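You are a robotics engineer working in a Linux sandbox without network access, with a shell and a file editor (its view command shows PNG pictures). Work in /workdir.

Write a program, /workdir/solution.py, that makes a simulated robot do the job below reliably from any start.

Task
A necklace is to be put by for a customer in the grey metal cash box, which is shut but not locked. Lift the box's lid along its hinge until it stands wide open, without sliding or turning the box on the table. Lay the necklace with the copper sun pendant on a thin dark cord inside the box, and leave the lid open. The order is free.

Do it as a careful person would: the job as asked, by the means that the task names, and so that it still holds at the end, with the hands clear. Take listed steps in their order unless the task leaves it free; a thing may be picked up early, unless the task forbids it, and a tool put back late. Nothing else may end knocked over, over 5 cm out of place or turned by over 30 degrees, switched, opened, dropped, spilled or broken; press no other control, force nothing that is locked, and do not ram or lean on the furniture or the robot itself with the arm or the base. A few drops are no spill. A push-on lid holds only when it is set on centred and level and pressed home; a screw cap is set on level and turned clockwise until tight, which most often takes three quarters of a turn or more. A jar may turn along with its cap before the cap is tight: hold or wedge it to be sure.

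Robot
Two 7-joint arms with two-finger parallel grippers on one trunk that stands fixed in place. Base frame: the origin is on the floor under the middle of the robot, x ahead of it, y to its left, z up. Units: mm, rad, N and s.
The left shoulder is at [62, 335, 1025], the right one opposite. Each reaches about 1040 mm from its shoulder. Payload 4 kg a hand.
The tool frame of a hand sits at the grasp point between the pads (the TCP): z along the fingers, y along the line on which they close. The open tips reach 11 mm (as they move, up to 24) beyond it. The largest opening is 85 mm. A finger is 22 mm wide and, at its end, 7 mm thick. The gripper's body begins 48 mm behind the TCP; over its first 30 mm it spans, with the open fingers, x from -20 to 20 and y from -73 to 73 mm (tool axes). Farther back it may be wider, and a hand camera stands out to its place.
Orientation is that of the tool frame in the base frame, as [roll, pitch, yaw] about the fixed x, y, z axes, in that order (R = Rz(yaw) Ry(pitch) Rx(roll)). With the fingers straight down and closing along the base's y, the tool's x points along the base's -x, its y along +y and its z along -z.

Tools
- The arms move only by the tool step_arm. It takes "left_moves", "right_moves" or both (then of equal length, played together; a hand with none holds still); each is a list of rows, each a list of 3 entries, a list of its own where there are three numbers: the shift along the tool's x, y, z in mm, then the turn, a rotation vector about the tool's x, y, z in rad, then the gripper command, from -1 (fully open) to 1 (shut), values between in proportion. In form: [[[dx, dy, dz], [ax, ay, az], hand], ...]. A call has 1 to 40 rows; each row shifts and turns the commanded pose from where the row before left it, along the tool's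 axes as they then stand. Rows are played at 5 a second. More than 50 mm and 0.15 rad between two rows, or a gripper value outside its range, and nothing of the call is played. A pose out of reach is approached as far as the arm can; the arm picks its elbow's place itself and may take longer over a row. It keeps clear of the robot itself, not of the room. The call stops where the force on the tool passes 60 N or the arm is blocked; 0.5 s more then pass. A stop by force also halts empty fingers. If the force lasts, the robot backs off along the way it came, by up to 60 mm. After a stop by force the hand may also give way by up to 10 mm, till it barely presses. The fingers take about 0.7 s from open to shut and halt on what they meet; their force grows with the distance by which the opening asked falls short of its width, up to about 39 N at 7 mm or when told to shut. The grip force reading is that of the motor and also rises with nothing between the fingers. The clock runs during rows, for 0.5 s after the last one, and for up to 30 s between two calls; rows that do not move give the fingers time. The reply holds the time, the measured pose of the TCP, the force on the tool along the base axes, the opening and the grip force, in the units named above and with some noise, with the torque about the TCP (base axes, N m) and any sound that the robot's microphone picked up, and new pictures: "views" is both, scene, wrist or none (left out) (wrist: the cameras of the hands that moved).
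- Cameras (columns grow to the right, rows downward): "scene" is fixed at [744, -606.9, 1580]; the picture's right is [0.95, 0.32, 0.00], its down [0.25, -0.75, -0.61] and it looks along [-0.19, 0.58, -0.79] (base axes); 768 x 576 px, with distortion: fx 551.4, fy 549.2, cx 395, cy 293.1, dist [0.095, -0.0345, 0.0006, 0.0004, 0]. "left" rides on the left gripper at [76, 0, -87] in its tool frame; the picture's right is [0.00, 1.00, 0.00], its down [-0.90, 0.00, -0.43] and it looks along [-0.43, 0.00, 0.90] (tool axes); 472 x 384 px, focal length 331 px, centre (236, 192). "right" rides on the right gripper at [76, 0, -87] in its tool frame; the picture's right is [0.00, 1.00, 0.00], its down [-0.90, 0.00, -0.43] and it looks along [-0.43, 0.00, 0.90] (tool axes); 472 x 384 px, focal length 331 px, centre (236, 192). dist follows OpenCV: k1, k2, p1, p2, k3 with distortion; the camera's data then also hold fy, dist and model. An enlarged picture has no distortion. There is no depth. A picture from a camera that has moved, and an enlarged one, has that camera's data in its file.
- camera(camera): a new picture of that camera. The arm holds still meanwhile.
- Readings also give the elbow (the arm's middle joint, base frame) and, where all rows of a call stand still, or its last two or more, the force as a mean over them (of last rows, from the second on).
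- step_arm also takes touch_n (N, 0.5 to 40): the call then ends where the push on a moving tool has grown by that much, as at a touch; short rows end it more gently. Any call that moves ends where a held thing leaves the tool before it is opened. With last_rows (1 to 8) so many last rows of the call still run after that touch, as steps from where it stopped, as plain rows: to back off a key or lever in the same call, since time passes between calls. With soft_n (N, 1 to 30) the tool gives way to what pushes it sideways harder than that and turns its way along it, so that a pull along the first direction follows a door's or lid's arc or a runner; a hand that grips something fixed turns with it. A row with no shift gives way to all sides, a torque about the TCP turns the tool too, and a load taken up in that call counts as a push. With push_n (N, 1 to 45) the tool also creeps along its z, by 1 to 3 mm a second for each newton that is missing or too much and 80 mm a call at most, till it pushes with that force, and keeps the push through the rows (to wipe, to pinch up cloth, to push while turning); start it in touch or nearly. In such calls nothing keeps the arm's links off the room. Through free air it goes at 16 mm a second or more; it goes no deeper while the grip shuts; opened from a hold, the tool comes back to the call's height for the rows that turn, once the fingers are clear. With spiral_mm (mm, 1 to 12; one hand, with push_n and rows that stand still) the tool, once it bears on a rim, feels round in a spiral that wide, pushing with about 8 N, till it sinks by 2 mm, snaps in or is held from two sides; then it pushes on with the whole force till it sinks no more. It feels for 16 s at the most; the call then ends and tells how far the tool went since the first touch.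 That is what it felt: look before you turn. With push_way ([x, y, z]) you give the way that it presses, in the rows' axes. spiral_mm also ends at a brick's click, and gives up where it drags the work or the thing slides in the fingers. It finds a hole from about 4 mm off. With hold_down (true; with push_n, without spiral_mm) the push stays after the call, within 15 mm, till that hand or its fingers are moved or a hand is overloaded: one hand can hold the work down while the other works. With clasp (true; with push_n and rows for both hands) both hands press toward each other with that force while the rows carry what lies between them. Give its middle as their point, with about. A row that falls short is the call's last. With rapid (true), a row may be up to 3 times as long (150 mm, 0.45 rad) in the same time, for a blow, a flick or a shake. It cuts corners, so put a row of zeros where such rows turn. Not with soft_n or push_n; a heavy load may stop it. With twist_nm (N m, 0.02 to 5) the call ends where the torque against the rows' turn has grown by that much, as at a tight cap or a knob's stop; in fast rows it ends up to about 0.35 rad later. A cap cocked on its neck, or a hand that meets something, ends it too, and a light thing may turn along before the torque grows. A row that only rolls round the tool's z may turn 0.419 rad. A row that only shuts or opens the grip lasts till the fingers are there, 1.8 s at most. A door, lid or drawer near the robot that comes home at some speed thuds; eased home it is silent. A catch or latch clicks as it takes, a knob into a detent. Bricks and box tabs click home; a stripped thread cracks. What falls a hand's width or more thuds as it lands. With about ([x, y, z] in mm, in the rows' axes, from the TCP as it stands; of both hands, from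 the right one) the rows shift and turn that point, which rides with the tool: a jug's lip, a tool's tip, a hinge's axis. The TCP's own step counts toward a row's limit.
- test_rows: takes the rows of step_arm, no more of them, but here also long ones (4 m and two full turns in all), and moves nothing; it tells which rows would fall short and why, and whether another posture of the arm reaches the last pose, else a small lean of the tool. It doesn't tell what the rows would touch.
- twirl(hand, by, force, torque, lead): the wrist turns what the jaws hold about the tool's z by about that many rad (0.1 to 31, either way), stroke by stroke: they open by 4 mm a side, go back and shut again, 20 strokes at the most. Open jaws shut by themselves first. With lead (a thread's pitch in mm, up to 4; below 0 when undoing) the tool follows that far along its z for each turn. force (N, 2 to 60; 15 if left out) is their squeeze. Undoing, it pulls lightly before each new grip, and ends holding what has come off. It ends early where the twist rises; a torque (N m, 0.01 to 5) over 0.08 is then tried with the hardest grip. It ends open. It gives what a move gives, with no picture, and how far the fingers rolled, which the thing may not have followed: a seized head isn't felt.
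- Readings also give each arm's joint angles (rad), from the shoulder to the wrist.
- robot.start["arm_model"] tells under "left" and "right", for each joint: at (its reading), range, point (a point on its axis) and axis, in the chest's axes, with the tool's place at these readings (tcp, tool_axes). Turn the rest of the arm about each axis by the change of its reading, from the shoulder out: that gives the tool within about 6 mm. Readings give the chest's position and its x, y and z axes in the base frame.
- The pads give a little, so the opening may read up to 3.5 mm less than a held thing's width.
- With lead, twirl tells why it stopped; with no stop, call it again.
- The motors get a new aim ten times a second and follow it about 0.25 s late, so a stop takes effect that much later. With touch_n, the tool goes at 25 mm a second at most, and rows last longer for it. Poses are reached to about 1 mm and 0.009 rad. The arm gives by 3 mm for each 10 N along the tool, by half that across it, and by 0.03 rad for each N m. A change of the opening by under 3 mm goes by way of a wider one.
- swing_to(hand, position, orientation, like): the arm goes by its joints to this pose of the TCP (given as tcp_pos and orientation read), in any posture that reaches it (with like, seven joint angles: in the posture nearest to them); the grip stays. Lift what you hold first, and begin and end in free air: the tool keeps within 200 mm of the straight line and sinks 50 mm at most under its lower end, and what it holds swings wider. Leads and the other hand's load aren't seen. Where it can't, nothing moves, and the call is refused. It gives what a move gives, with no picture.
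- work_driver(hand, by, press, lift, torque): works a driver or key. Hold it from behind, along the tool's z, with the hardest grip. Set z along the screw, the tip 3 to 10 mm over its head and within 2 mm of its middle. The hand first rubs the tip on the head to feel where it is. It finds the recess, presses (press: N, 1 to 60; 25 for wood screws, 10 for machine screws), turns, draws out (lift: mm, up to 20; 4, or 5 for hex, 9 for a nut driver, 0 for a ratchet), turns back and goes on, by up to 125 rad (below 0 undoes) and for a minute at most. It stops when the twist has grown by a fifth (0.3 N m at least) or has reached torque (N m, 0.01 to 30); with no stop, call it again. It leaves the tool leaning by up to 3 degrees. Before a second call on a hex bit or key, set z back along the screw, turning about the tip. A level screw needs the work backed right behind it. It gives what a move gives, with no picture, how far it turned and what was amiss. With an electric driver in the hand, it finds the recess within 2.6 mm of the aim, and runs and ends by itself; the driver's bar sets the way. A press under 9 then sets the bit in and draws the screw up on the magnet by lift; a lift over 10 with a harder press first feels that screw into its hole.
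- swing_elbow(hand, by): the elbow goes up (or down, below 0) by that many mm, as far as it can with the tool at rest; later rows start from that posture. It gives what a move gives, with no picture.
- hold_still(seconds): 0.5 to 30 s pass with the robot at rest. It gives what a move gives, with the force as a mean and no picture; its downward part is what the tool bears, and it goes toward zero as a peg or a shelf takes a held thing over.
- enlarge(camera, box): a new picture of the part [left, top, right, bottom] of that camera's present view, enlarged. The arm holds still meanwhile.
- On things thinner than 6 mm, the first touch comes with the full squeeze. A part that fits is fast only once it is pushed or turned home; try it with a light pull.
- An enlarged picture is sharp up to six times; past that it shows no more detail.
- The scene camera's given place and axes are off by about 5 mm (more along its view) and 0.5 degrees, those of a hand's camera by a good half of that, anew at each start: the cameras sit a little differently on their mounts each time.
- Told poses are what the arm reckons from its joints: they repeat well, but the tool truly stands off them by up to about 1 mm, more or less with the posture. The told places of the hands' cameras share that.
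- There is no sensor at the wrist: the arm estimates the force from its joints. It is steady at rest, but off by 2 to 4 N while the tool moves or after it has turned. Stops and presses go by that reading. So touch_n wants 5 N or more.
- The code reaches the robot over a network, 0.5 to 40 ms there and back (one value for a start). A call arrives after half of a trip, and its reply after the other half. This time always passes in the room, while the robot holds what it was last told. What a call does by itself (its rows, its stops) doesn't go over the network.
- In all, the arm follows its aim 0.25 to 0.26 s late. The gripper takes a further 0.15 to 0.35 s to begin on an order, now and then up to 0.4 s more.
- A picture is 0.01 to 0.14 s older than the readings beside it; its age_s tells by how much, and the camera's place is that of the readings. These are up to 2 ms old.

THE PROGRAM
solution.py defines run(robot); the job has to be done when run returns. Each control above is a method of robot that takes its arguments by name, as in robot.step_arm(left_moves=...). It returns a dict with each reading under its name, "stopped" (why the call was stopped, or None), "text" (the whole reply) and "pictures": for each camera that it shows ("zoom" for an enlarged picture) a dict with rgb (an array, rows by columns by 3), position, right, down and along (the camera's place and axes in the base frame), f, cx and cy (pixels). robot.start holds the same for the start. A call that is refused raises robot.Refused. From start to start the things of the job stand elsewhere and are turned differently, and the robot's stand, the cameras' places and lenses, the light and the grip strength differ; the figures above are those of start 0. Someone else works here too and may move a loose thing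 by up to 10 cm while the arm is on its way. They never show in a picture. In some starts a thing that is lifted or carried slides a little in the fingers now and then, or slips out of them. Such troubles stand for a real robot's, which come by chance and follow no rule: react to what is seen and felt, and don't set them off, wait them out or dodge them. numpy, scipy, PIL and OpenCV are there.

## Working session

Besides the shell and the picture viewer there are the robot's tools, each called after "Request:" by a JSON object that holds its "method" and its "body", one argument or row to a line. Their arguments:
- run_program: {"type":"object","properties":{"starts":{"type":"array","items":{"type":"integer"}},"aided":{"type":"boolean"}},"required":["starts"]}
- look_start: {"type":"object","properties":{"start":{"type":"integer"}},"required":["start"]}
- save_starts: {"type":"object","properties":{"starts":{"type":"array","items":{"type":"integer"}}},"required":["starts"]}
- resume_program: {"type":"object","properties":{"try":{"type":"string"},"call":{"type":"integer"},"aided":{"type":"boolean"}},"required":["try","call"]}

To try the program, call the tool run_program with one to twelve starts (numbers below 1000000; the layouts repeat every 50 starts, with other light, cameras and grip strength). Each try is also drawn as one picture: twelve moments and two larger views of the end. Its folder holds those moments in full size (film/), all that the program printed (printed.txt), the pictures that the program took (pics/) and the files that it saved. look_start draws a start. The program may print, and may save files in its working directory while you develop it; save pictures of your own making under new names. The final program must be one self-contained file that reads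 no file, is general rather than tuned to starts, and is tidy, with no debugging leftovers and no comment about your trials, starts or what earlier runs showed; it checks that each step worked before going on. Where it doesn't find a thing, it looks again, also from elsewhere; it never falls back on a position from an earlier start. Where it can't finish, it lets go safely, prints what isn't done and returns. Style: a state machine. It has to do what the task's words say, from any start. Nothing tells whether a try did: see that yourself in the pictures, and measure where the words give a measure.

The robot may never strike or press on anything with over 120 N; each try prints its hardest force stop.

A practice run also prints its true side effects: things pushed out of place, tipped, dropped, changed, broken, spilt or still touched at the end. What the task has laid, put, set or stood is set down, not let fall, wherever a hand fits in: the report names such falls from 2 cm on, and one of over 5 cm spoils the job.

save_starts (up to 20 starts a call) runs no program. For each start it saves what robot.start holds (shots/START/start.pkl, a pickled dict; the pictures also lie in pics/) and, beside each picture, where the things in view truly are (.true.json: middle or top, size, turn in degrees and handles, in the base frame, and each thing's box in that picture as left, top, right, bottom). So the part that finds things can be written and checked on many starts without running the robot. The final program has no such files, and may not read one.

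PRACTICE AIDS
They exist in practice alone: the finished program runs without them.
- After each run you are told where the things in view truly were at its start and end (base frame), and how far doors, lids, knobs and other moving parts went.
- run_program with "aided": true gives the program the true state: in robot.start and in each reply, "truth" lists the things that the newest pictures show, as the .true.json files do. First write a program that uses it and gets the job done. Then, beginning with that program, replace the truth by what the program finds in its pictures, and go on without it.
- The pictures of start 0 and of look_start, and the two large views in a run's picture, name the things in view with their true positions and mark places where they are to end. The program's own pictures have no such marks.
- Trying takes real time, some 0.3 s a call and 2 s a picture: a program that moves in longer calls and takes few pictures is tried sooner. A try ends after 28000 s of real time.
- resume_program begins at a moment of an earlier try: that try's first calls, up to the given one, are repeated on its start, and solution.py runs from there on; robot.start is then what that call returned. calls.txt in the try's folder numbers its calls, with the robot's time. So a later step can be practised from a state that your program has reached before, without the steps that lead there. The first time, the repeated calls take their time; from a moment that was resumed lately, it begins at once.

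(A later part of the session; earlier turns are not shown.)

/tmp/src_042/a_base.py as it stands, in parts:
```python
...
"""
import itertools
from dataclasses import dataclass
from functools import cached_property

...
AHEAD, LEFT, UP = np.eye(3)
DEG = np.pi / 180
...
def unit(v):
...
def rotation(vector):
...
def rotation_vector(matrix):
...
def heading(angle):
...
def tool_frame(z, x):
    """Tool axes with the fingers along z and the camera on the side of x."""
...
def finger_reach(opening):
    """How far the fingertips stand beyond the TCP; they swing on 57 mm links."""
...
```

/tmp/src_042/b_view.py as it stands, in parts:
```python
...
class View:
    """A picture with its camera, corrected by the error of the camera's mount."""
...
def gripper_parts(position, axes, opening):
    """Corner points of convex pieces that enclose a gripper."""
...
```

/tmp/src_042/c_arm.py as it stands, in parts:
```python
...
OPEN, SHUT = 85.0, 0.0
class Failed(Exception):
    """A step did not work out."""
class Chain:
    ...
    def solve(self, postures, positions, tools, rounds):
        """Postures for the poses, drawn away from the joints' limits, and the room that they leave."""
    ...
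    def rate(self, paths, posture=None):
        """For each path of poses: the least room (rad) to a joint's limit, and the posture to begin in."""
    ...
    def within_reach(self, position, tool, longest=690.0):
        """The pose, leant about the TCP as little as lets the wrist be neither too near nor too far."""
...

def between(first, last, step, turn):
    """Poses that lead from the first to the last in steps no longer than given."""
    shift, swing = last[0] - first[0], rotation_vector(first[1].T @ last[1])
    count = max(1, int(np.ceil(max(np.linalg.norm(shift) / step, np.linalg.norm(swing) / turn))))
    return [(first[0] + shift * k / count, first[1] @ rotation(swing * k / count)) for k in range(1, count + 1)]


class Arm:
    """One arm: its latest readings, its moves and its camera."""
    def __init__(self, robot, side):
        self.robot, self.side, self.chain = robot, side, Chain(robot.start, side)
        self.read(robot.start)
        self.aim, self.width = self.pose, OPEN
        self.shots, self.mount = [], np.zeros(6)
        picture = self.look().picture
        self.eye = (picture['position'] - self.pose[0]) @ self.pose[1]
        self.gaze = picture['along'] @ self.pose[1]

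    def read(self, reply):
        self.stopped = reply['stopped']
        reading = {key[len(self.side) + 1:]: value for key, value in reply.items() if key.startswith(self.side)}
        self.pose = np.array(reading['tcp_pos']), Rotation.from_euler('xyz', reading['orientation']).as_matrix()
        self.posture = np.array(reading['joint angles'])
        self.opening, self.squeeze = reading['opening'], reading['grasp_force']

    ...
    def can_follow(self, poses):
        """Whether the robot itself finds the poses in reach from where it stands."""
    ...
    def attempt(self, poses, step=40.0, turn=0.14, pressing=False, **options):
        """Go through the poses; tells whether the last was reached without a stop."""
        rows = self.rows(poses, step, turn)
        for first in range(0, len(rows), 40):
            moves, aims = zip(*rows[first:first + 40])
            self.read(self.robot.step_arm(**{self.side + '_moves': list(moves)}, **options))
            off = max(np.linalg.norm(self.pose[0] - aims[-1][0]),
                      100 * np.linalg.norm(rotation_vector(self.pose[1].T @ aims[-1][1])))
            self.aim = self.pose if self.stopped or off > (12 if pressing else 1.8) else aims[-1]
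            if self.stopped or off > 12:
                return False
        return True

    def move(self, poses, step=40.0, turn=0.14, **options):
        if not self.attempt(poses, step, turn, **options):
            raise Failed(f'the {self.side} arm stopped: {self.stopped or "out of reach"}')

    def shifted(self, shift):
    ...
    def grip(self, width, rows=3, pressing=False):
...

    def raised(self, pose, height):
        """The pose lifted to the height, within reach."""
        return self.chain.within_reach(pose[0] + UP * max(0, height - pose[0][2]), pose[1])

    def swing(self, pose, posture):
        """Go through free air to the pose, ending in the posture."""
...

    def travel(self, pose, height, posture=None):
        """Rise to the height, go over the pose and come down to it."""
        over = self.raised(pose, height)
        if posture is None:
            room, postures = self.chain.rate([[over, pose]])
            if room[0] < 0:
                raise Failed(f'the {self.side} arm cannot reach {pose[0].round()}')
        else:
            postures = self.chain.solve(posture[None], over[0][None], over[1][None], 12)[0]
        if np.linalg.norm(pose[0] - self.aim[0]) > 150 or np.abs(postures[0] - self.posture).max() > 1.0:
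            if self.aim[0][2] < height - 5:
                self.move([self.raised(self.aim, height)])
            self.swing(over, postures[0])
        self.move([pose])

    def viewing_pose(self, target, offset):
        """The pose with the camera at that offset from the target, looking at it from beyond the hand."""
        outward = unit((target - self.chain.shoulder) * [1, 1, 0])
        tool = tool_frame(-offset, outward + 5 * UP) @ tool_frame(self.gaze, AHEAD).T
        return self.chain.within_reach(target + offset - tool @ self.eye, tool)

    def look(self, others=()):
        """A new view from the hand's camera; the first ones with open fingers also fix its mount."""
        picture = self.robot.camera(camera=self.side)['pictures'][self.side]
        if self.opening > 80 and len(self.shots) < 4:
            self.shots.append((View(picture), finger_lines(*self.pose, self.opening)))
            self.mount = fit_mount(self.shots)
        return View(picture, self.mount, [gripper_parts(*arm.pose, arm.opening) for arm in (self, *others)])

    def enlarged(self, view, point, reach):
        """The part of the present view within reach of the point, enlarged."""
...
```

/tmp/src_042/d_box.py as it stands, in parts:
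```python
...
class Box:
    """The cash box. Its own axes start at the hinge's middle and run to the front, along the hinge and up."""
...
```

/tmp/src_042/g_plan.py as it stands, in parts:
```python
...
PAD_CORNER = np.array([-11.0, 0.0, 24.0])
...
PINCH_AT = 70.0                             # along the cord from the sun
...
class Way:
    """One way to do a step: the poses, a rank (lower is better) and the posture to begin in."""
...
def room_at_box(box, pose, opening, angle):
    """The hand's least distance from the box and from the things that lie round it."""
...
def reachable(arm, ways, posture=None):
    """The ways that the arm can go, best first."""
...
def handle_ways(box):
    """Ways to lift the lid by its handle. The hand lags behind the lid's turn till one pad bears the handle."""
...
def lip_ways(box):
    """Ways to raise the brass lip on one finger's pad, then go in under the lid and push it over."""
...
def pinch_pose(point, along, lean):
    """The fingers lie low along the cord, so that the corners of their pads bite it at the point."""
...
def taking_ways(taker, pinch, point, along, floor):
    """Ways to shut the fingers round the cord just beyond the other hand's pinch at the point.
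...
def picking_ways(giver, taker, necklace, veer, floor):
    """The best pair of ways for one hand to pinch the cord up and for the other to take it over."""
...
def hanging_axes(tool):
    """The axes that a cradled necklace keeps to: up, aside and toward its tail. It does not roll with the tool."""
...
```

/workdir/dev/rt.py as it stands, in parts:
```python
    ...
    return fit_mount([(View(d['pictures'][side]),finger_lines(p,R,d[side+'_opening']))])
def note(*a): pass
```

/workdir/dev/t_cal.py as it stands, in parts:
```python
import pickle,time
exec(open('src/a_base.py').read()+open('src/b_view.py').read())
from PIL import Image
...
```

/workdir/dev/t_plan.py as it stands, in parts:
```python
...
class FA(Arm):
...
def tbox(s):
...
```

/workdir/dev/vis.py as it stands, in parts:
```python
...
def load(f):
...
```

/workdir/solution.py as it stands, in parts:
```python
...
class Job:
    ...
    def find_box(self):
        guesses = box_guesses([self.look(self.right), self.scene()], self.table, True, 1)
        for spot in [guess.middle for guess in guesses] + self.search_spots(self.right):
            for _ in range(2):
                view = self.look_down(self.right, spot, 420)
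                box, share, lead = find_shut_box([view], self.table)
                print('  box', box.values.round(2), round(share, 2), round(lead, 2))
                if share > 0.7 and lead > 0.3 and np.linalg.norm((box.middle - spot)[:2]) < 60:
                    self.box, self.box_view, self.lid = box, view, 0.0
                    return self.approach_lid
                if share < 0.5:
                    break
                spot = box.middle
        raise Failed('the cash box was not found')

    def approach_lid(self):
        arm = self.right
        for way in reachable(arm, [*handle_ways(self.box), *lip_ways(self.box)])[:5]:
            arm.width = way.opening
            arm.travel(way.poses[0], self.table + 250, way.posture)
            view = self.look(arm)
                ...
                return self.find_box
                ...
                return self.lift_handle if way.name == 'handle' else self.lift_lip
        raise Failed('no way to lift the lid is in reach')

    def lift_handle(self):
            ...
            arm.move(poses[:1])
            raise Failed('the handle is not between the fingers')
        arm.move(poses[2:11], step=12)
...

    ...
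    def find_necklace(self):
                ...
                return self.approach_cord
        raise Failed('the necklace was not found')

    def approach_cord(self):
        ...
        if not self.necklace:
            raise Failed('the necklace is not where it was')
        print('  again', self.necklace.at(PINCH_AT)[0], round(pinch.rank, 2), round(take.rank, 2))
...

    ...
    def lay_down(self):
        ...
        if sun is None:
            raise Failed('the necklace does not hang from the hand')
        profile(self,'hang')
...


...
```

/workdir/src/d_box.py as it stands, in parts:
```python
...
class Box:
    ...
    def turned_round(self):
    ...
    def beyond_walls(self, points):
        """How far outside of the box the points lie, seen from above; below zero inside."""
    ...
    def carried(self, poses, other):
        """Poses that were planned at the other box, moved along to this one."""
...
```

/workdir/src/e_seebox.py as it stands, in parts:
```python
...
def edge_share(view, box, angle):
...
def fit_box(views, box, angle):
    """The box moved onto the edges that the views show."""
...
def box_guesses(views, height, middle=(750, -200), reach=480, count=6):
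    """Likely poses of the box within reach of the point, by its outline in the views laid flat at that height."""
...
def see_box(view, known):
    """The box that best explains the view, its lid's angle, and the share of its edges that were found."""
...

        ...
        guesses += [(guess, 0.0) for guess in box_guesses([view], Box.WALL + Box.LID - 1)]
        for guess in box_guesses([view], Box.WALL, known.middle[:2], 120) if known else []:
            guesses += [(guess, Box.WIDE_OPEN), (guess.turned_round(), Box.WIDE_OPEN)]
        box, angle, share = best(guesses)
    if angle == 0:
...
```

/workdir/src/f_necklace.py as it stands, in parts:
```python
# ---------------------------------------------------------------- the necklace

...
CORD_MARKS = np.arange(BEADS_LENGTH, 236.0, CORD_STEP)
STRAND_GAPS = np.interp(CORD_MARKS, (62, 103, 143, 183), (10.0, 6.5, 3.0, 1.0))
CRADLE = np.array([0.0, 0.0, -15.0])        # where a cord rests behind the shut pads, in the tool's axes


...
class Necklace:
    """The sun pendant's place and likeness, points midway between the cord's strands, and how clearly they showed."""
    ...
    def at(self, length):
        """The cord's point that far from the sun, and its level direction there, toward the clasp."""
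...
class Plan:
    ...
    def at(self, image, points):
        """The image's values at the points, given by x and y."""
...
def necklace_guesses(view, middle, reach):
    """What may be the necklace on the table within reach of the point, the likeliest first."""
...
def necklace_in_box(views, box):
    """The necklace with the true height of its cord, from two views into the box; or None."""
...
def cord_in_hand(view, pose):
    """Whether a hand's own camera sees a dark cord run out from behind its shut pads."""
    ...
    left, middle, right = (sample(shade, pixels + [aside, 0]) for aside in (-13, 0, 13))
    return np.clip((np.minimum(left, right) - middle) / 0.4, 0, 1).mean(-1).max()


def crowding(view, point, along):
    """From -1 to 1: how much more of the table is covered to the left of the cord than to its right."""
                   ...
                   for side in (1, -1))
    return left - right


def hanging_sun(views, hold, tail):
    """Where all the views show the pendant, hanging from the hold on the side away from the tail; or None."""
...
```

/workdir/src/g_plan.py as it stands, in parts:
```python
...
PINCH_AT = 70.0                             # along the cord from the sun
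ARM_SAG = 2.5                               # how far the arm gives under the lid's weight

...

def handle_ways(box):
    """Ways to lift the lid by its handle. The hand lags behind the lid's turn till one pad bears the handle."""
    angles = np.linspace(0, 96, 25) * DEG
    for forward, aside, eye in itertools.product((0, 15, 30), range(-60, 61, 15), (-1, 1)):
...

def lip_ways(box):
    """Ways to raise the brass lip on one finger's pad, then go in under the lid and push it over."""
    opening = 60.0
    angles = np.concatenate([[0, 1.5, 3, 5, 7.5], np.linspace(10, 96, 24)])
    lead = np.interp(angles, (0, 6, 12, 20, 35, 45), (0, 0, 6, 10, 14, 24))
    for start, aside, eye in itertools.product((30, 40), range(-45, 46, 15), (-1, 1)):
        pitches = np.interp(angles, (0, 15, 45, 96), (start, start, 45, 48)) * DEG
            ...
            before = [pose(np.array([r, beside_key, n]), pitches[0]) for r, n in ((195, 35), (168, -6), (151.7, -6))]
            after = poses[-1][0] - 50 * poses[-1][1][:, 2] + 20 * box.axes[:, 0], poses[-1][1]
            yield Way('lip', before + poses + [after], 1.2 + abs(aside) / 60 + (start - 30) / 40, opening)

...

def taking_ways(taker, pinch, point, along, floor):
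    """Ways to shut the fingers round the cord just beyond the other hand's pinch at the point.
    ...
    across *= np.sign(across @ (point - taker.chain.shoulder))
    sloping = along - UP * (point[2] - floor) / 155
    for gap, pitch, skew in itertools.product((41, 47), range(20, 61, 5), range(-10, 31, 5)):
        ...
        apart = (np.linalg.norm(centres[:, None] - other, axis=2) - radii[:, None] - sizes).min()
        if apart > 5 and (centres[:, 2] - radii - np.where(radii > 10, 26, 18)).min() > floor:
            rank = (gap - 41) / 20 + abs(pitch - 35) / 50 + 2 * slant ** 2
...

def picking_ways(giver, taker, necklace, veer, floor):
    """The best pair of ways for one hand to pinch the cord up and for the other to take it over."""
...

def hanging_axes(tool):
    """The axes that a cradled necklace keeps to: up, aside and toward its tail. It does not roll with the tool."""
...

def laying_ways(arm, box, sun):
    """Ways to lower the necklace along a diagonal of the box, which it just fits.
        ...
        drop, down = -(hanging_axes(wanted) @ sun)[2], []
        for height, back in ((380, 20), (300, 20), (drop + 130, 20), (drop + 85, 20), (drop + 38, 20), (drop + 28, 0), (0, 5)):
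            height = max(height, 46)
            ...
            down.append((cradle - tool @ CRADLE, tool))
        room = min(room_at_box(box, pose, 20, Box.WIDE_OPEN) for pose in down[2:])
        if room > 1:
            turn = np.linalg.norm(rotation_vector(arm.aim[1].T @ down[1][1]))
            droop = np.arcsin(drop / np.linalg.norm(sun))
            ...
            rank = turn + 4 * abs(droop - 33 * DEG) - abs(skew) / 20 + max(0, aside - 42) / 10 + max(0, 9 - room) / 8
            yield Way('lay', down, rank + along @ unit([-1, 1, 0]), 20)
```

```bash
cd /workdir; python3 - <<'E'
s=open('src/e_seebox.py').read()
s=s.replace('''        for guess in box_guesses([view], Box.WALL, known.middle[:2], 120) if known else []:
            guesses += [(guess, Box.WIDE_OPEN), (guess.turned_round(), Box.WIDE_OPEN)]
''','''        for guess in box_guesses([view], Box.WALL, known.middle[:2], 120, 16) if known else []:
            guesses.append((min(guess, guess.turned_round(), key=known.offset), Box.WIDE_OPEN))
''')
open('src/e_seebox.py','w').write(s)

s=open('src/f_necklace.py').read()
s=s.replace("0.4, 0, 1).mean(-1).max()\n","0.4, 0, 1).mean(-1).max() > 0.65\n")
open('src/f_necklace.py','w').write(s)

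s=open('src/a_base.py').read()
s=s.replace("import itertools\n","import itertools\nfrom collections import Counter\n")
open('src/a_base.py','w').write(s)

s=open('src/c_arm.py').read()
s=s.replace('''def between(first''','''def distance(first, last):
    """How far two poses are apart; a hundredth of a radian counts as a millimetre."""
    return max(np.linalg.norm(last[0] - first[0]), 100 * np.linalg.norm(rotation_vector(first[1].T @ last[1])))


def between(first''')
s=s.replace('''        self.aim, self.width = self.pose, OPEN
''','''        self.aim, self.width = self.pose, OPEN
        self.trail = []        # poses and openings since the hand was last free of the work
''')
s=s.replace("        self.opening, self.squeeze = reading['opening'], reading['grasp_force']","        self.opening = reading['opening']")
i=s.index("            self.read(self.robot.step_arm("); j=s.index("    def move(self")
s=s[:i]+'''            self.read(self.robot.step_arm(**{self.side + '_moves': list(moves)}, **options))
            passed = [self.aim, *aims]
            offs = [distance(self.pose, aim) for aim in passed]
            self.trail += [(aim, self.width) for aim in passed[:np.argmin(offs) + 1]]
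            self.aim = self.pose if self.stopped or offs[-1] > (12 if pressing else 1.8) else aims[-1]
            if self.stopped or offs[-1] > 12:
                return False
        return True

'''+s[j:]
s=s.replace('''    def raised(self, pose, height):''','''    def retrace(self):
        """Undo an unfinished step: go back along the trail, with the opening that the fingers had there."""
        for width, steps in itertools.groupby(self.trail[::-1], key=lambda step: step[1]):
            self.grip(width)
            self.attempt([pose for pose, _ in steps], step=15)
        self.trail = []

    def raised(self, pose, height):''')
i=s.index("    def travel("); j=s.index("    def viewing_pose")
s=s[:i]+'''    def travel(self, pose, height, posture=None):
        """With an empty hand, rise to the height, go over the pose and come down to it."""
        over = self.raised(pose, height)
        if posture is None:
            room, postures = self.chain.rate([[over, pose]])
            if room[0] < 0:
                raise Failed(f'the {self.side} arm cannot reach {pose[0].round()}')
        else:
            postures = self.chain.solve(posture[None], over[0][None], over[1][None], 12)[0]
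        far = np.linalg.norm(pose[0] - self.aim[0]) > 150 or np.abs(postures[0] - self.posture).max() > 1.0
        height = height if far else min(height, pose[0][2])
        try:
            if self.aim[0][2] < height - 20:
                self.move([self.raised(self.aim, height)])
            if far:
                self.swing(over, postures[0])
            self.move([pose])
        finally:
            self.trail = []

'''+s[j:]
open('src/c_arm.py','w').write(s)

s=open('src/g_plan.py').read()
s=s.replace("CRADLE = np.array([0.0, 0.0, -15.0])        # where a cord rests behind the shut pads\n","")
s=s.replace("ARM_SAG = 2.5 ","CARRY_HEIGHT = 345.0                        # of the cradle; both ends of the necklace then clear the lid\nARM_SAG = 2.5 ")
s=s.replace('''def handle_ways(box):''','''def handle_ways(box, lid):''').replace("angles = np.linspace(0, 96, 25) * DEG","angles = np.linspace(lid, 96 * DEG, 25)")
s=s.replace("def lip_ways(box):","def lip_ways(box, lid):")
s=s.replace("    angles = np.concatenate([[0, 1.5, 3, 5, 7.5], np.linspace(10, 96, 24)])\n","    angles = np.concatenate([[0, 1.5, 3, 5, 7.5], np.linspace(10, 96, 24)])\n    angles = angles[angles > lid / DEG - 14]\n")
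s=s.replace('''            after = poses[-1][0] - 50 * poses[-1][1][:, 2] + 20 * box.axes[:, 0], poses[-1][1]
            yield Way('lip', before + poses + [after],''','''            first, after = ((at - 50 * tool[:, 2] + 20 * box.axes[:, 0], tool) for at, tool in (poses[0], poses[-1]))
            poses = ([first] if lid else before) + poses + [after]
            yield Way('lip', poses,''')
s=s.replace("def taking_ways(taker, pinch, point, along, floor):","def taking_ways(taker, pinch, point, along):").replace("(point[2] - floor)","(point[2] - TABLE)").replace(".min() > floor:",".min() > TABLE:")
i=s.index("def picking_ways"); j=s.index("def hanging_axes")
s=s[:i]+'''def picking_ways(giver, taker, necklace, crowded):
    """The best pair of ways for one hand to pinch the cord up and for the other to take it over.

    The pinching hand keeps away from the crowded side of the cord (1 for its left, -1 for its right).
    """
    point, along = necklace.at(PINCH_AT)
    point = np.append(point[:2], TABLE) - 1.5 * crowded * np.cross(UP, along)
    veered = rotation(UP * crowded * 12 * DEG) @ along
    pairs = []
    for rank, lean, height, back in ((0, 60, 88, 15), (0.6, 60, 96, 45), (1.4, 60, 104, 80), (2, 54, 88, 0), (3, 60, 110, 150)):
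        if all(pinch.rank + take.rank > rank for pinch, take in pairs):
            raised = point + height * UP - back * along
            poses = [giver.chain.within_reach(*pinch_pose(point + 90 * UP - 70 * veered, veered, 45))]
            poses += [pinch_pose(point + above * UP, veered, lean) for above in (35, 7, -6)]
            poses += [pinch_pose(spot, along, lean) for spot in (point + 15 * UP, point + 50 * UP - back / 5 * along, raised)]
            pairs += zip(reachable(giver, [Way('pinch', poses, rank, 13)]),
                         reachable(taker, list(taking_ways(taker, poses[-1], raised, along))))
    if not pairs:
        raise Failed('the cord is out of reach')
    return min(pairs, key=lambda pair: pair[0].rank + pair[1].rank)


'''+s[j:]
s=s.replace('''def laying_ways(''','''def carrying_poses(arm, box):
    """Poses that bring the cradled necklace high over the box, its tail pointing away from the robot."""
    outward = unit((box.middle - arm.chain.shoulder) * [1, 1, 0])
    tool = tool_frame(0.3 * outward - UP, outward)
    goal = box.middle + CARRY_HEIGHT * UP - tool @ CRADLE
    return [arm.raised(pose, min(goal[2], pose[0][2] + 60 * k)) for k, pose in enumerate(between(arm.aim, (goal, tool), 100, 0.5), 1)]


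def laying_ways(''')
s=s.replace("((380, 20), (300, 20), (drop + 130, 20),","((CARRY_HEIGHT, 20), (drop + 130, 20),").replace("for pose in down[2:])","for pose in down[1:])").replace("arm.aim[1].T @ down[1][1]","arm.aim[1].T @ down[0][1]")
s=s.replace('''            yield Way('lay', down, rank + along @ unit([-1, 1, 0]), 20)
''','''            round_about = [arm.chain.within_reach(*pose, 710) for pose in between(arm.aim, down[0], 100, 0.4)]
            yield Way('lay', round_about + down[1:], rank, 20)


def seating_ways(arm, box, necklace):
    """Ways to grip the cord of a necklace that rests on the rim, and to draw it in along a diagonal."""
    for length, lean, eye in itertools.product(range(85, 151, 15), (0, 12, 24), (-1, 1)):
        point, along = necklace.at(length)
        diagonal = box.axes @ (np.sign(along @ box.axes) * heading(65 * DEG))
        goal = box.middle + (length - 112) * diagonal

        def pose(spot, direction, height):
            tool = tool_frame(-UP - np.tan(lean * DEG) * box.axes[:, 0], eye * direction)
            tool = arm.chain.within_reach(np.append(spot[:2], TABLE + height + 24), tool, 710)[1]
            tip = spot + (box.table + Box.FLOOR + 3 + 11 * abs(tool[2, 0]) - spot[2]) / tool[2, 2] * tool[:, 2]
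            return tip - finger_reach(SHUT) * tool[:, 2] + height * UP, tool

        poses = [pose(point, along, height) for height in (200, 70, 0, 15)]
        poses += [pose(goal, diagonal, height) for height in (15, 0, 70, 200)]
        room = min(room_at_box(box, pose, 24, Box.WIDE_OPEN) for pose in poses)
        if room > 2:
            yield Way('seat', poses, abs(length - 100) / 30 + lean / 12 + max(0, 9 - room) / 4, 24)
''')
open('src/g_plan.py','w').write(s)
E
cat > src/h_job.py <<'E'

# ---------------------------------------------------------------- the job

OVER_THE_LID = TABLE + 340.0
MOST_VISITS = 8
MOST_SETBACKS = 5


def squeezes_cord(arm):
    return 1.0 < arm.opening < 6.0


def first_of(ways, trouble):
    if not ways:
        raise Failed(trouble)
    return ways[0]


class Job:
    """The state machine. Each state is a method that returns the next state, or None at the end.

    The right hand opens the box and lays the necklace; the left hand picks it up and passes it on.
    """

    def __init__(self, robot):
        self.robot = robot
        self.left, self.right = Arm(robot, 'left'), Arm(robot, 'right')
        self.box = self.box_view = self.necklace = self.way = None
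        self.lid, self.crowded = 0.0, 0.0
        self.carried = self.laid = False
        self.visits = Counter()

    def run(self):
        state = self.find_box
        while state and self.visits[state] < MOST_VISITS:
            self.visits[state] += 1
            try:
                state = state()
            except (Failed, self.robot.Refused) as trouble:
                print(f'{state.__name__}: {trouble}')
                state = self.recover
        self.let_go()
        if not self.lid_open():
            print('Not done: the lid was not seen standing wide open.')
        if not self.laid:
            print('Not done: the necklace was not seen lying in the box.')

    # helpers

    def lid_open(self):
        return self.lid > 92 * DEG

    def let_go(self):
        self.right.retrace()
        self.left.retrace()

    def scene(self):
        picture = self.robot.camera(camera='scene')['pictures']['scene']
        return View(picture, hands=[gripper_parts(*arm.pose, arm.opening) for arm in (self.left, self.right)])

    def look(self, arm):
        return arm.look([self.left if arm is self.right else self.right])

    @staticmethod
    def hover(arm, spot, offset):
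        """Bring the open hand's camera to that offset from a spot of the table."""
        arm.width = OPEN
        arm.travel(arm.viewing_pose(np.append(spot[:2], TABLE), offset), OVER_THE_LID)

    @staticmethod
    def search_spots(arm):
        """Spots that cover the table within an arm's reach, beginning straight ahead of it."""
        inward = -np.sign(arm.chain.shoulder[1]) * LEFT
        return [arm.chain.shoulder + ahead * AHEAD + aside * inward
                for ahead, aside in ((660, 0), (620, 280), (620, -250), (850, 0))]

    def spot_necklace(self, view, middle, reach):
        """The necklace in the left camera's present view, borne out by an enlarged picture; or None."""
        for guess in necklace_guesses(view, middle, reach)[:3]:
            point = guess.at(PINCH_AT)[0]
            for necklace in necklace_guesses(self.left.enlarged(view, point, 100), point, 150)[:1]:
                note('necklace', guess.score, necklace.score, necklace.at(PINCH_AT)[0])
                if necklace.score > 2.12:
                    return necklace
        return None

    # states

    def find_box(self):
        """See where the box and its lid stand, and go on with whatever is still to do."""
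        guess = self.box or box_guesses([self.look(self.right), self.scene()], Box.WALL + Box.LID - 1)[0]
        self.hover(self.left, self.search_spots(self.left)[0], 420 * UP)
        for spot in [guess.middle] + self.search_spots(self.right):
            for height in (460, 420) if self.box else (420, 450):
                self.hover(self.right, spot, height * UP)
                view = self.look(self.right)
                box, lid, share = see_box(view, self.box)
                note('box', box.values, lid / DEG, share)
                if share > (0.6 if lid else 0.7) and np.linalg.norm((box.middle - spot)[:2]) < 60:
                    self.box, self.box_view, self.lid = box, view, lid
                    if not self.lid_open():
                        return self.approach_lid
                    return self.check_inside if self.carried else self.find_necklace
                if share < 0.45:
                    break
                spot = box.middle
        raise Failed('the cash box was not found')

    def approach_lid(self):
        arm = self.right
        ways = reachable(arm, [*handle_ways(self.box, self.lid), *lip_ways(self.box, self.lid)])
        tried = self.visits[self.approach_lid] - 1
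        for way in (ways[tried:] + ways[:tried])[:5]:
            arm.width = way.opening
            arm.travel(way.poses[0], OVER_THE_LID if self.lid else TABLE + 250, way.posture)
            view = self.look(arm)
            box = fit_box([view, self.box_view], self.box, self.lid)
            note('near', way.name, way.rank, edge_share(view, box, self.lid), box.offset(self.box))
            if not self.lid and (edge_share(view, box, self.lid) < 0.5 or box.offset(self.box) > 6):
                raise Failed('the box is not where it was')
            way.poses = box.carried(way.poses, self.box)
            if arm.can_follow(way.poses):
                self.box, self.way = box, way
                return self.lift_handle if way.name == 'handle' else self.lift_lip
        raise Failed('no way to lift the lid is in reach')

    def lift_handle(self):
        """The grip is light, and loose once a pad bears the handle, so that it cannot drag the box."""
        arm, poses = self.right, self.way.poses
        arm.move(poses[1:2], step=15)
        if not self.lid:
            arm.grip(4.0, rows=4)
            if not 5.5 < arm.opening < 12:
                raise Failed('the handle is not between the fingers')
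            arm.move(poses[2:11], step=12)
        arm.grip(15.0)
        arm.move(poses[2 if self.lid else 11:], step=12)
        arm.trail = []
        return self.find_box

    def lift_lip(self):
        arm, poses = self.right, self.way.poses
        arm.move(poses[1:2], step=15)
        arm.move(poses[2:8], step=4)
        arm.move(poses[8:], step=12)
        arm.trail = []
        return self.find_box

    def find_necklace(self):
        for spot in self.search_spots(self.left):
            self.hover(self.left, spot, (420 - 25 * (self.visits[self.find_necklace] - 1)) * UP)
            view = self.look(self.left)
            self.necklace = self.spot_necklace(view, spot, 330)
            if self.necklace:
                self.crowded = crowding(view, *self.necklace.at(PINCH_AT))
                return self.approach_cord
        raise Failed('the necklace was not found')

    def approach_cord(self):
        pinch, take = picking_ways(self.left, self.right, self.necklace, self.crowded)
        self.left.travel(pinch.poses[0], TABLE + 200, pinch.posture)
        self.right.width = take.opening
        self.right.travel(take.poses[0], OVER_THE_LID, take.posture)
        point = self.necklace.at(PINCH_AT)[0]
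        found = first_of(necklace_guesses(self.look(self.left), point, 200), 'the necklace is gone')
        note('again', found.score, found.at(PINCH_AT)[0], self.crowded)
        if max(np.linalg.norm(found.sun - self.necklace.sun), np.linalg.norm(found.at(PINCH_AT)[0] - point)) > 15:
            raise Failed('the necklace is not where it was')
        self.necklace = found
        return self.pinch_cord

    def pinch_cord(self):
        pinch, self.way = picking_ways(self.left, self.right, self.necklace, self.crowded)
        arm, poses = self.left, pinch.poses
        arm.width = pinch.opening
        arm.move(poses[1:2], step=25)
        arm.move(poses[2:3], step=10)
        for _ in range(3):
            arm.attempt(poses[3:4], step=3, touch_n=5)
            note('touch', arm.pose[0] - poses[3][0])
            if (arm.pose[0] + arm.pose[1] @ PAD_CORNER)[2] < TABLE + 1.5:
                break
            arm.grip(9.0)
        arm.attempt([arm.shifted(-2.5 * UP)], pressing=True)
        arm.grip(SHUT, pressing=True)
        for part in (poses[4:5], poses[5:]):
            arm.move(part, step=8, turn=0.1)
            note('lifted', arm.opening)
            if not squeezes_cord(arm):
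                raise Failed('the cord is not between the fingers')
        return self.take_over

    def take_over(self):
        giver, taker = self.left, self.right
        taker.move(self.way.poses[1:], step=22)
        taker.grip(SHUT, rows=4)
        for _ in range(2):
            if squeezes_cord(taker):
                taker.grip(10.0)
                taker.move([taker.shifted(6 * taker.aim[1][:, 2])])
                taker.grip(SHUT)
        if not cord_in_hand(self.look(taker), taker.pose):
            raise Failed('the right hand has not got the cord')
        giver.grip(20.0)
        giver.trail, back = [], -giver.aim[1][:, 2]
        giver.move([giver.shifted(40 * UP + 30 * back), giver.shifted(120 * UP + 60 * back + 180 * LEFT)])
        giver.trail = []
        taker.move([taker.raised(taker.shifted(-50 * taker.aim[1][:, 0]), TABLE + height) for height in (130, 210)], step=15)
        return self.carry

    def carry(self):
        self.carried = True
        self.right.move(carrying_poses(self.right, self.box), step=30, turn=0.1)
        box, lid, share = see_box(self.look(self.right), self.box)
        note('over', box.offset(self.box), lid / DEG, share)
        if share < 0.5 or lid < 92 * DEG:
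            raise Failed('the open box is not under the hand')
        if box.offset(self.box) > 8:
            self.box = box
            return self.carry
        return self.see_it_hang

    def see_it_hang(self):
        """The left camera finds how the pendant hangs, from three sides."""
        arm, watcher = self.right, self.left
        hold, tail = arm.pose[0] + arm.pose[1] @ CRADLE, unit(arm.pose[1][:, 0] * [1, 1, 0])
        target, views = hold - 90 * tail - 60 * UP, []
        toward = unit((watcher.chain.shoulder - target) * [1, 1, 0])
        watcher.width = OPEN
        for bearing, height in ((-50, 110), (-30, 170), (-8, 110)):
            offset = 240 * rotation(UP * bearing * DEG) @ toward + height * UP
            watcher.travel(watcher.viewing_pose(target, offset), OVER_THE_LID)
            views.append(watcher.enlarged(watcher.look(), target, 110))
        sun = hanging_sun(views, hold, tail)
        if sun is None:
            raise Failed('the necklace does not hang from the hand')
        self.hover(watcher, self.search_spots(watcher)[0], 420 * UP)
        ways = list(laying_ways(arm, self.box, (sun - hold) @ hanging_axes(arm.pose[1])))
        self.way = first_of(reachable(arm, ways, arm.posture), 'no way into the box is in reach')
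        return self.lay_down

    def lay_down(self):
        arm, poses = self.right, self.way.poses
        arm.move(poses[:-4], step=20, turn=0.1)
        arm.move(poses[-4:], step=8)
        arm.grip(self.way.opening)
        arm.move([arm.shifted(60 * UP), poses[-5], poses[-6]], step=25)
        arm.trail = []
        return self.find_box

    def check_inside(self):
        views = []
        for side in (-1, 1):
            self.hover(self.right, self.box.middle, 380 * UP + side * 55 * self.box.axes[:, 0])
            views.append(self.look(self.right))
        self.necklace = necklace_in_box(views, self.box)
        if not self.necklace:
            print('check_inside: the necklace is not in the box')
            return self.find_necklace
        heights = self.necklace.cord[self.necklace.clarity > 0.4, 2] - self.box.table
        note('inside', self.box.beyond_walls(self.necklace.sun), heights.round()[::3])
        self.laid = np.sum(heights > Box.WALL / 2) < 3
        return None if self.laid else self.seat_necklace

    def seat_necklace(self):
        arm = self.right
        way = first_of(reachable(arm, list(seating_ways(arm, self.box, self.necklace))), 'the cord in the box is out of reach')
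        arm.width = way.opening
        arm.travel(way.poses[0], OVER_THE_LID, way.posture)
        arm.move(way.poses[1:2], step=25)
        arm.move(way.poses[2:3], step=8)
        arm.grip(SHUT)
        note('seat', arm.opening); side(self, self.box.middle + 50 * UP, 2.5)
        arm.move(way.poses[3:6], step=6, turn=0.06)
        note('seat', arm.opening); side(self, self.box.middle + 50 * UP, 2.5)
        arm.grip(way.opening)
        arm.move(way.poses[6:], step=25)
        arm.trail = []
        return self.find_box

    def recover(self):
        """Undo what the hands had begun, then look at everything anew."""
        self.let_go()
        return self.find_box if self.visits[self.recover] <= MOST_SETBACKS else None


def run(robot):
    Job(robot).run()
E
python3 - <<'E'
s=open('/workdir/dev/dbg.py').read()
s+='''def note(*a):
    print('  ',*[x if isinstance(x,str) else np.round(np.asarray(x,float),2 if np.abs(x).max()<10 else 1).tolist() for x in a if np.size(x)])
'''
open('/workdir/dev/dbg.py','w').write(s)
s=open('/workdir/src/f_necklace.py').read()
s=s.replace("    return left - right\n","    return np.clip((left - right) / 0.3, -1, 1)\n")
open('/workdir/src/f_necklace.py','w').write(s)
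E
sed -i 's/for side in (-1, 1):\n            self.hover/XX/' src/h_job.py
cat > dev/t_lay.py <<'E'
exec(open('/workdir/dev/t_plan.py').read().split("if __name__")[0])
for s in range(30):
    d=pickle.load(open(f'/workdir/shots/{s}/start.pkl','rb')); R=FA(d,'right'); L=FA(d,'left')
    b,T=tbox(s); t0=time.time()
    sun=np.array(T['copper sun necklace']['centre'])-[691,284,753]+[580,292,751.5]
    n=Necklace(sun,1,sun+np.outer(CORD_MARKS,heading(-9*DEG)),None)
    pinch,take=picking_ways(L,R,n,-1)
    R.aim=take.poses[-1]; R.aim=R.raised(R.shifted(-50*R.aim[1][:,0]),960); R.posture=R.chain.solve(take.posture[None],R.aim[0][None],R.aim[1][None],20)[0][0]
    rm=9
    for p in carrying_poses(R,b): q,r=R.chain.solve(R.posture[None],p[0][None],p[1][None],10); R.posture=q[0]; rm=min(rm,r[0])
    R.aim=p; out=[]
    def desc(w): 
        t=b.axes.T@w.poses[-1][1]; return f'{w.rank:.1f} tu{distance((0*UP,R.aim[1]),(0*UP,w.poses[-1][1]))/100:.1f} sk{np.arcsin(t[0,0])/DEG:.0f} le{np.arcsin(t[2,0])/DEG:.0f} ro{np.arcsin(t[2,1])/DEG:.0f}/{np.arcsin(w.poses[-6][1][2,1])/DEG:.0f} rm{min(room_at_box(b,p,20,Box.WIDE_OPEN) for p in w.poses[-5:]):.0f}'
    for sn in ([-15,0,-106],[-5,-20,-104],[-55,20,-90]):
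        ws=reachable(R,list(laying_ways(R,b,np.array(sn))),R.posture); out.append(desc(ws[0]) if ws else 'NONE')
    print(s,round(b.facing/DEG)%360,round(rm,2),' | '.join(out),[[w.name[0] for w in reachable(R,[*handle_ways(b,a),*lip_ways(b,a)])[:1]] for a in (1.2,1.55)])
E
python3 dev/t_lay.py; sh dev/build.sh
```

```text
0 358 0.55 0.4 tu1.1 sk14 le24 ro0/0 rm13 | 0.6 tu1.3 sk24 le32 ro0/-0 rm10 | 0.1 tu0.8 sk34 le8 ro0/0 rm10 [['h'], ['h']]
1 196 0.58 -0.0 tu1.0 sk-19 le24 ro-0/-0 rm14 | -0.2 tu0.8 sk-28 le32 ro0/-0 rm13 | 0.3 tu1.2 sk-8 le0 ro0/0 rm17 [['l'], ['l']]
2 354 0.54 0.6 tu1.3 sk14 le24 ro0/-0 rm13 | 0.5 tu1.1 sk24 le32 ro0/0 rm10 | 0.3 tu0.9 sk34 le8 ro0/-0 rm10 [['h'], ['h']]
3 282 0.57 -0.6 tu0.1 sk14 le24 ro0/0 rm13 | -0.3 tu0.4 sk2 le32 ro0/0 rm14 | -0.3 tu0.4 sk34 le8 ro0/0 rm10 [['h'], ['h']]
4 325 0.66 0.0 tu0.7 sk14 le24 ro-0/-0 rm13 | 0.3 tu1.0 sk2 le32 ro0/0 rm14 | -0.3 tu0.4 sk34 le8 ro0/0 rm10 [['h'], ['h']]
5 314 0.69 -0.1 tu0.6 sk14 le24 ro0/0 rm13 | 0.2 tu0.9 sk2 le32 ro0/0 rm14 | -0.3 tu0.3 sk34 le8 ro0/0 rm10 [['h'], ['h']]
6 0 0.55 0.8 tu1.4 sk14 le24 ro0/-2 rm13 | 0.5 tu1.2 sk24 le32 ro0/-0 rm10 | 0.1 tu1.0 sk34 le0 ro0/5 rm16 [['h'], ['h']]
7 195 0.51 0.2 tu1.0 sk-19 le24 ro-0/-1 rm14 | -0.2 tu0.8 sk-28 le32 ro0/0 rm13 | 0.6 tu1.3 sk-7 le8 ro0/-11 rm14 [['l'], ['l']]
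8 184 0.55 0.1 tu1.1 sk-19 le24 ro0/10 rm14 | 0.0 tu1.1 sk-28 le32 ro0/-5 rm13 | -0.0 tu1.0 sk-34 le4 ro6/17 rm17 [['l'], ['l']]
9 191 0.56 0.1 tu1.1 sk-19 le24 ro0/0 rm14 | -0.1 tu0.9 sk-28 le32 ro-0/0 rm13 | 0.2 tu1.1 sk-34 le0 ro0/6 rm19 [['l'], ['l']]
10 204 0.52 -0.1 tu0.9 sk-19 le24 ro-0/-0 rm14 | -0.3 tu0.7 sk-28 le32 ro0/-0 rm13 | 0.5 tu1.1 sk-8 le0 ro0/-4 rm17 [['l'], ['l']]
11 348 0.66 0.6 tu1.3 sk14 le24 ro0/-0 rm13 | 0.5 tu1.2 sk24 le32 ro-0/0 rm10 | 0.1 tu1.0 sk34 le0 ro0/-0 rm16 [['h'], ['h']]
12 259 0.55 -0.9 tu0.1 sk-19 le24 ro-0/0 rm14 | -0.6 tu0.4 sk-28 le32 ro0/0 rm13 | -0.7 tu0.4 sk-8 le0 ro0/-3 rm17 [['h'], ['h']]
13 212 0.51 -0.4 tu0.6 sk-19 le24 ro0/0 rm14 | -0.5 tu0.5 sk-28 le32 ro0/0 rm13 | -0.1 tu0.9 sk-8 le0 ro0/-10 rm17 [['l'], ['l']]
14 97 0.52 -0.9 tu0.1 sk-19 le24 ro0/0 rm14 | -0.7 tu0.3 sk-7 le32 ro-0/-0 rm12 | -0.6 tu0.5 sk-34 le0 ro0/-4 rm19 [['h'], ['h']]
15 182 0.56 0.2 tu1.1 sk-19 le24 ro-0/-0 rm14 | -0.0 tu0.9 sk-28 le32 ro0/-0 rm13 | 0.2 tu1.1 sk-34 le0 ro0/8 rm19 [['l'], ['l']]
16 177 0.56 0.2 tu1.2 sk-19 le24 ro0/0 rm14 | 0.1 tu1.1 sk-28 le32 ro-0/0 rm13 | 0.0 tu1.0 sk-34 le0 ro0/8 rm19 [['l'], ['l']]
17 164 0.55 -0.2 tu0.8 sk-19 le24 ro0/0 rm14 | 0.1 tu1.0 sk-7 le32 ro-0/0 rm12 | -0.3 tu0.6 sk-34 le0 ro0/7 rm19 [['l'], ['l']]
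18 29 0.53 0.1 tu0.8 sk14 le24 ro-0/0 rm13 | -0.0 tu0.6 sk24 le32 ro-0/0 rm10 | 0.4 tu1.0 sk8 le0 ro0/-4 rm9 [['h'], ['h']]
19 176 0.69 0.2 tu1.2 sk-19 le24 ro0/0 rm14 | 0.0 tu1.0 sk-28 le32 ro-0/-0 rm13 | 0.1 tu1.0 sk-34 le0 ro0/0 rm19 [['l'], ['l']]
20 328 0.57 0.2 tu0.9 sk14 le24 ro0/0 rm13 | 0.4 tu1.1 sk2 le32 ro0/-0 rm14 | -0.3 tu0.6 sk34 le0 ro0/3 rm16 [['h'], ['h']]
21 195 0.56 0.1 tu1.1 sk-19 le24 ro-0/0 rm14 | -0.1 tu0.9 sk-28 le32 ro0/0 rm13 | 0.7 tu1.1 sk-34 le8 ro0/-0 rm19 [['l'], ['l']]
22 103 0.54 -0.8 tu0.2 sk-19 le24 ro-0/-0 rm14 | -0.7 tu0.3 sk-7 le32 ro0/-0 rm12 | -0.2 tu0.4 sk-34 le8 ro0/-0 rm19 [['h'], ['h']]
23 18 0.51 0.5 tu1.0 sk14 le24 ro0/-4 rm13 | 0.1 tu0.8 sk24 le32 ro-0/-0 rm10 | 0.5 tu1.2 sk8 le0 ro-1/-15 rm8 [['h'], ['h']]
24 87 0.52 -0.5 tu0.2 sk14 le24 ro0/-0 rm13 | -0.6 tu0.4 sk-7 le32 ro0/-0 rm12 | -0.2 tu0.2 sk1 le8 ro0/-0 rm15 [['h'], ['h']]
25 178 0.54 0.2 tu1.2 sk-19 le24 ro-0/0 rm14 | 0.1 tu1.0 sk-28 le32 ro-0/-0 rm13 | 0.2 tu1.0 sk-34 le0 ro0/6 rm19 [['l'], ['l']]
26 179 0.57 0.2 tu1.1 sk-19 le24 ro-0/0 rm14 | 0.1 tu1.1 sk-28 le32 ro0/0 rm13 | 0.2 tu0.9 sk-34 le8 ro0/-0 rm19 [['l'], ['l']]
27 183 0.59 0.2 tu1.1 sk-19 le24 ro0/-0 rm14 | -0.0 tu0.9 sk-28 le32 ro0/-0 rm13 | 0.2 tu1.1 sk-34 le0 ro0/0 rm19 [['l'], ['l']]
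28 201 0.56 -0.1 tu0.9 sk-19 le24 ro0/0 rm14 | -0.2 tu0.7 sk-28 le32 ro0/0 rm13 | 0.2 tu1.2 sk-8 le0 ro0/-8 rm17 [['l'], ['l']]
29 186 0.7 -0.0 tu1.0 sk-19 le24 ro-0/-0 rm14 | -0.2 tu0.8 sk-28 le32 ro-0/-0 rm13 | 0.3 tu1.2 sk-8 le0 ro0/-0 rm17 [['l'], ['l']]
```

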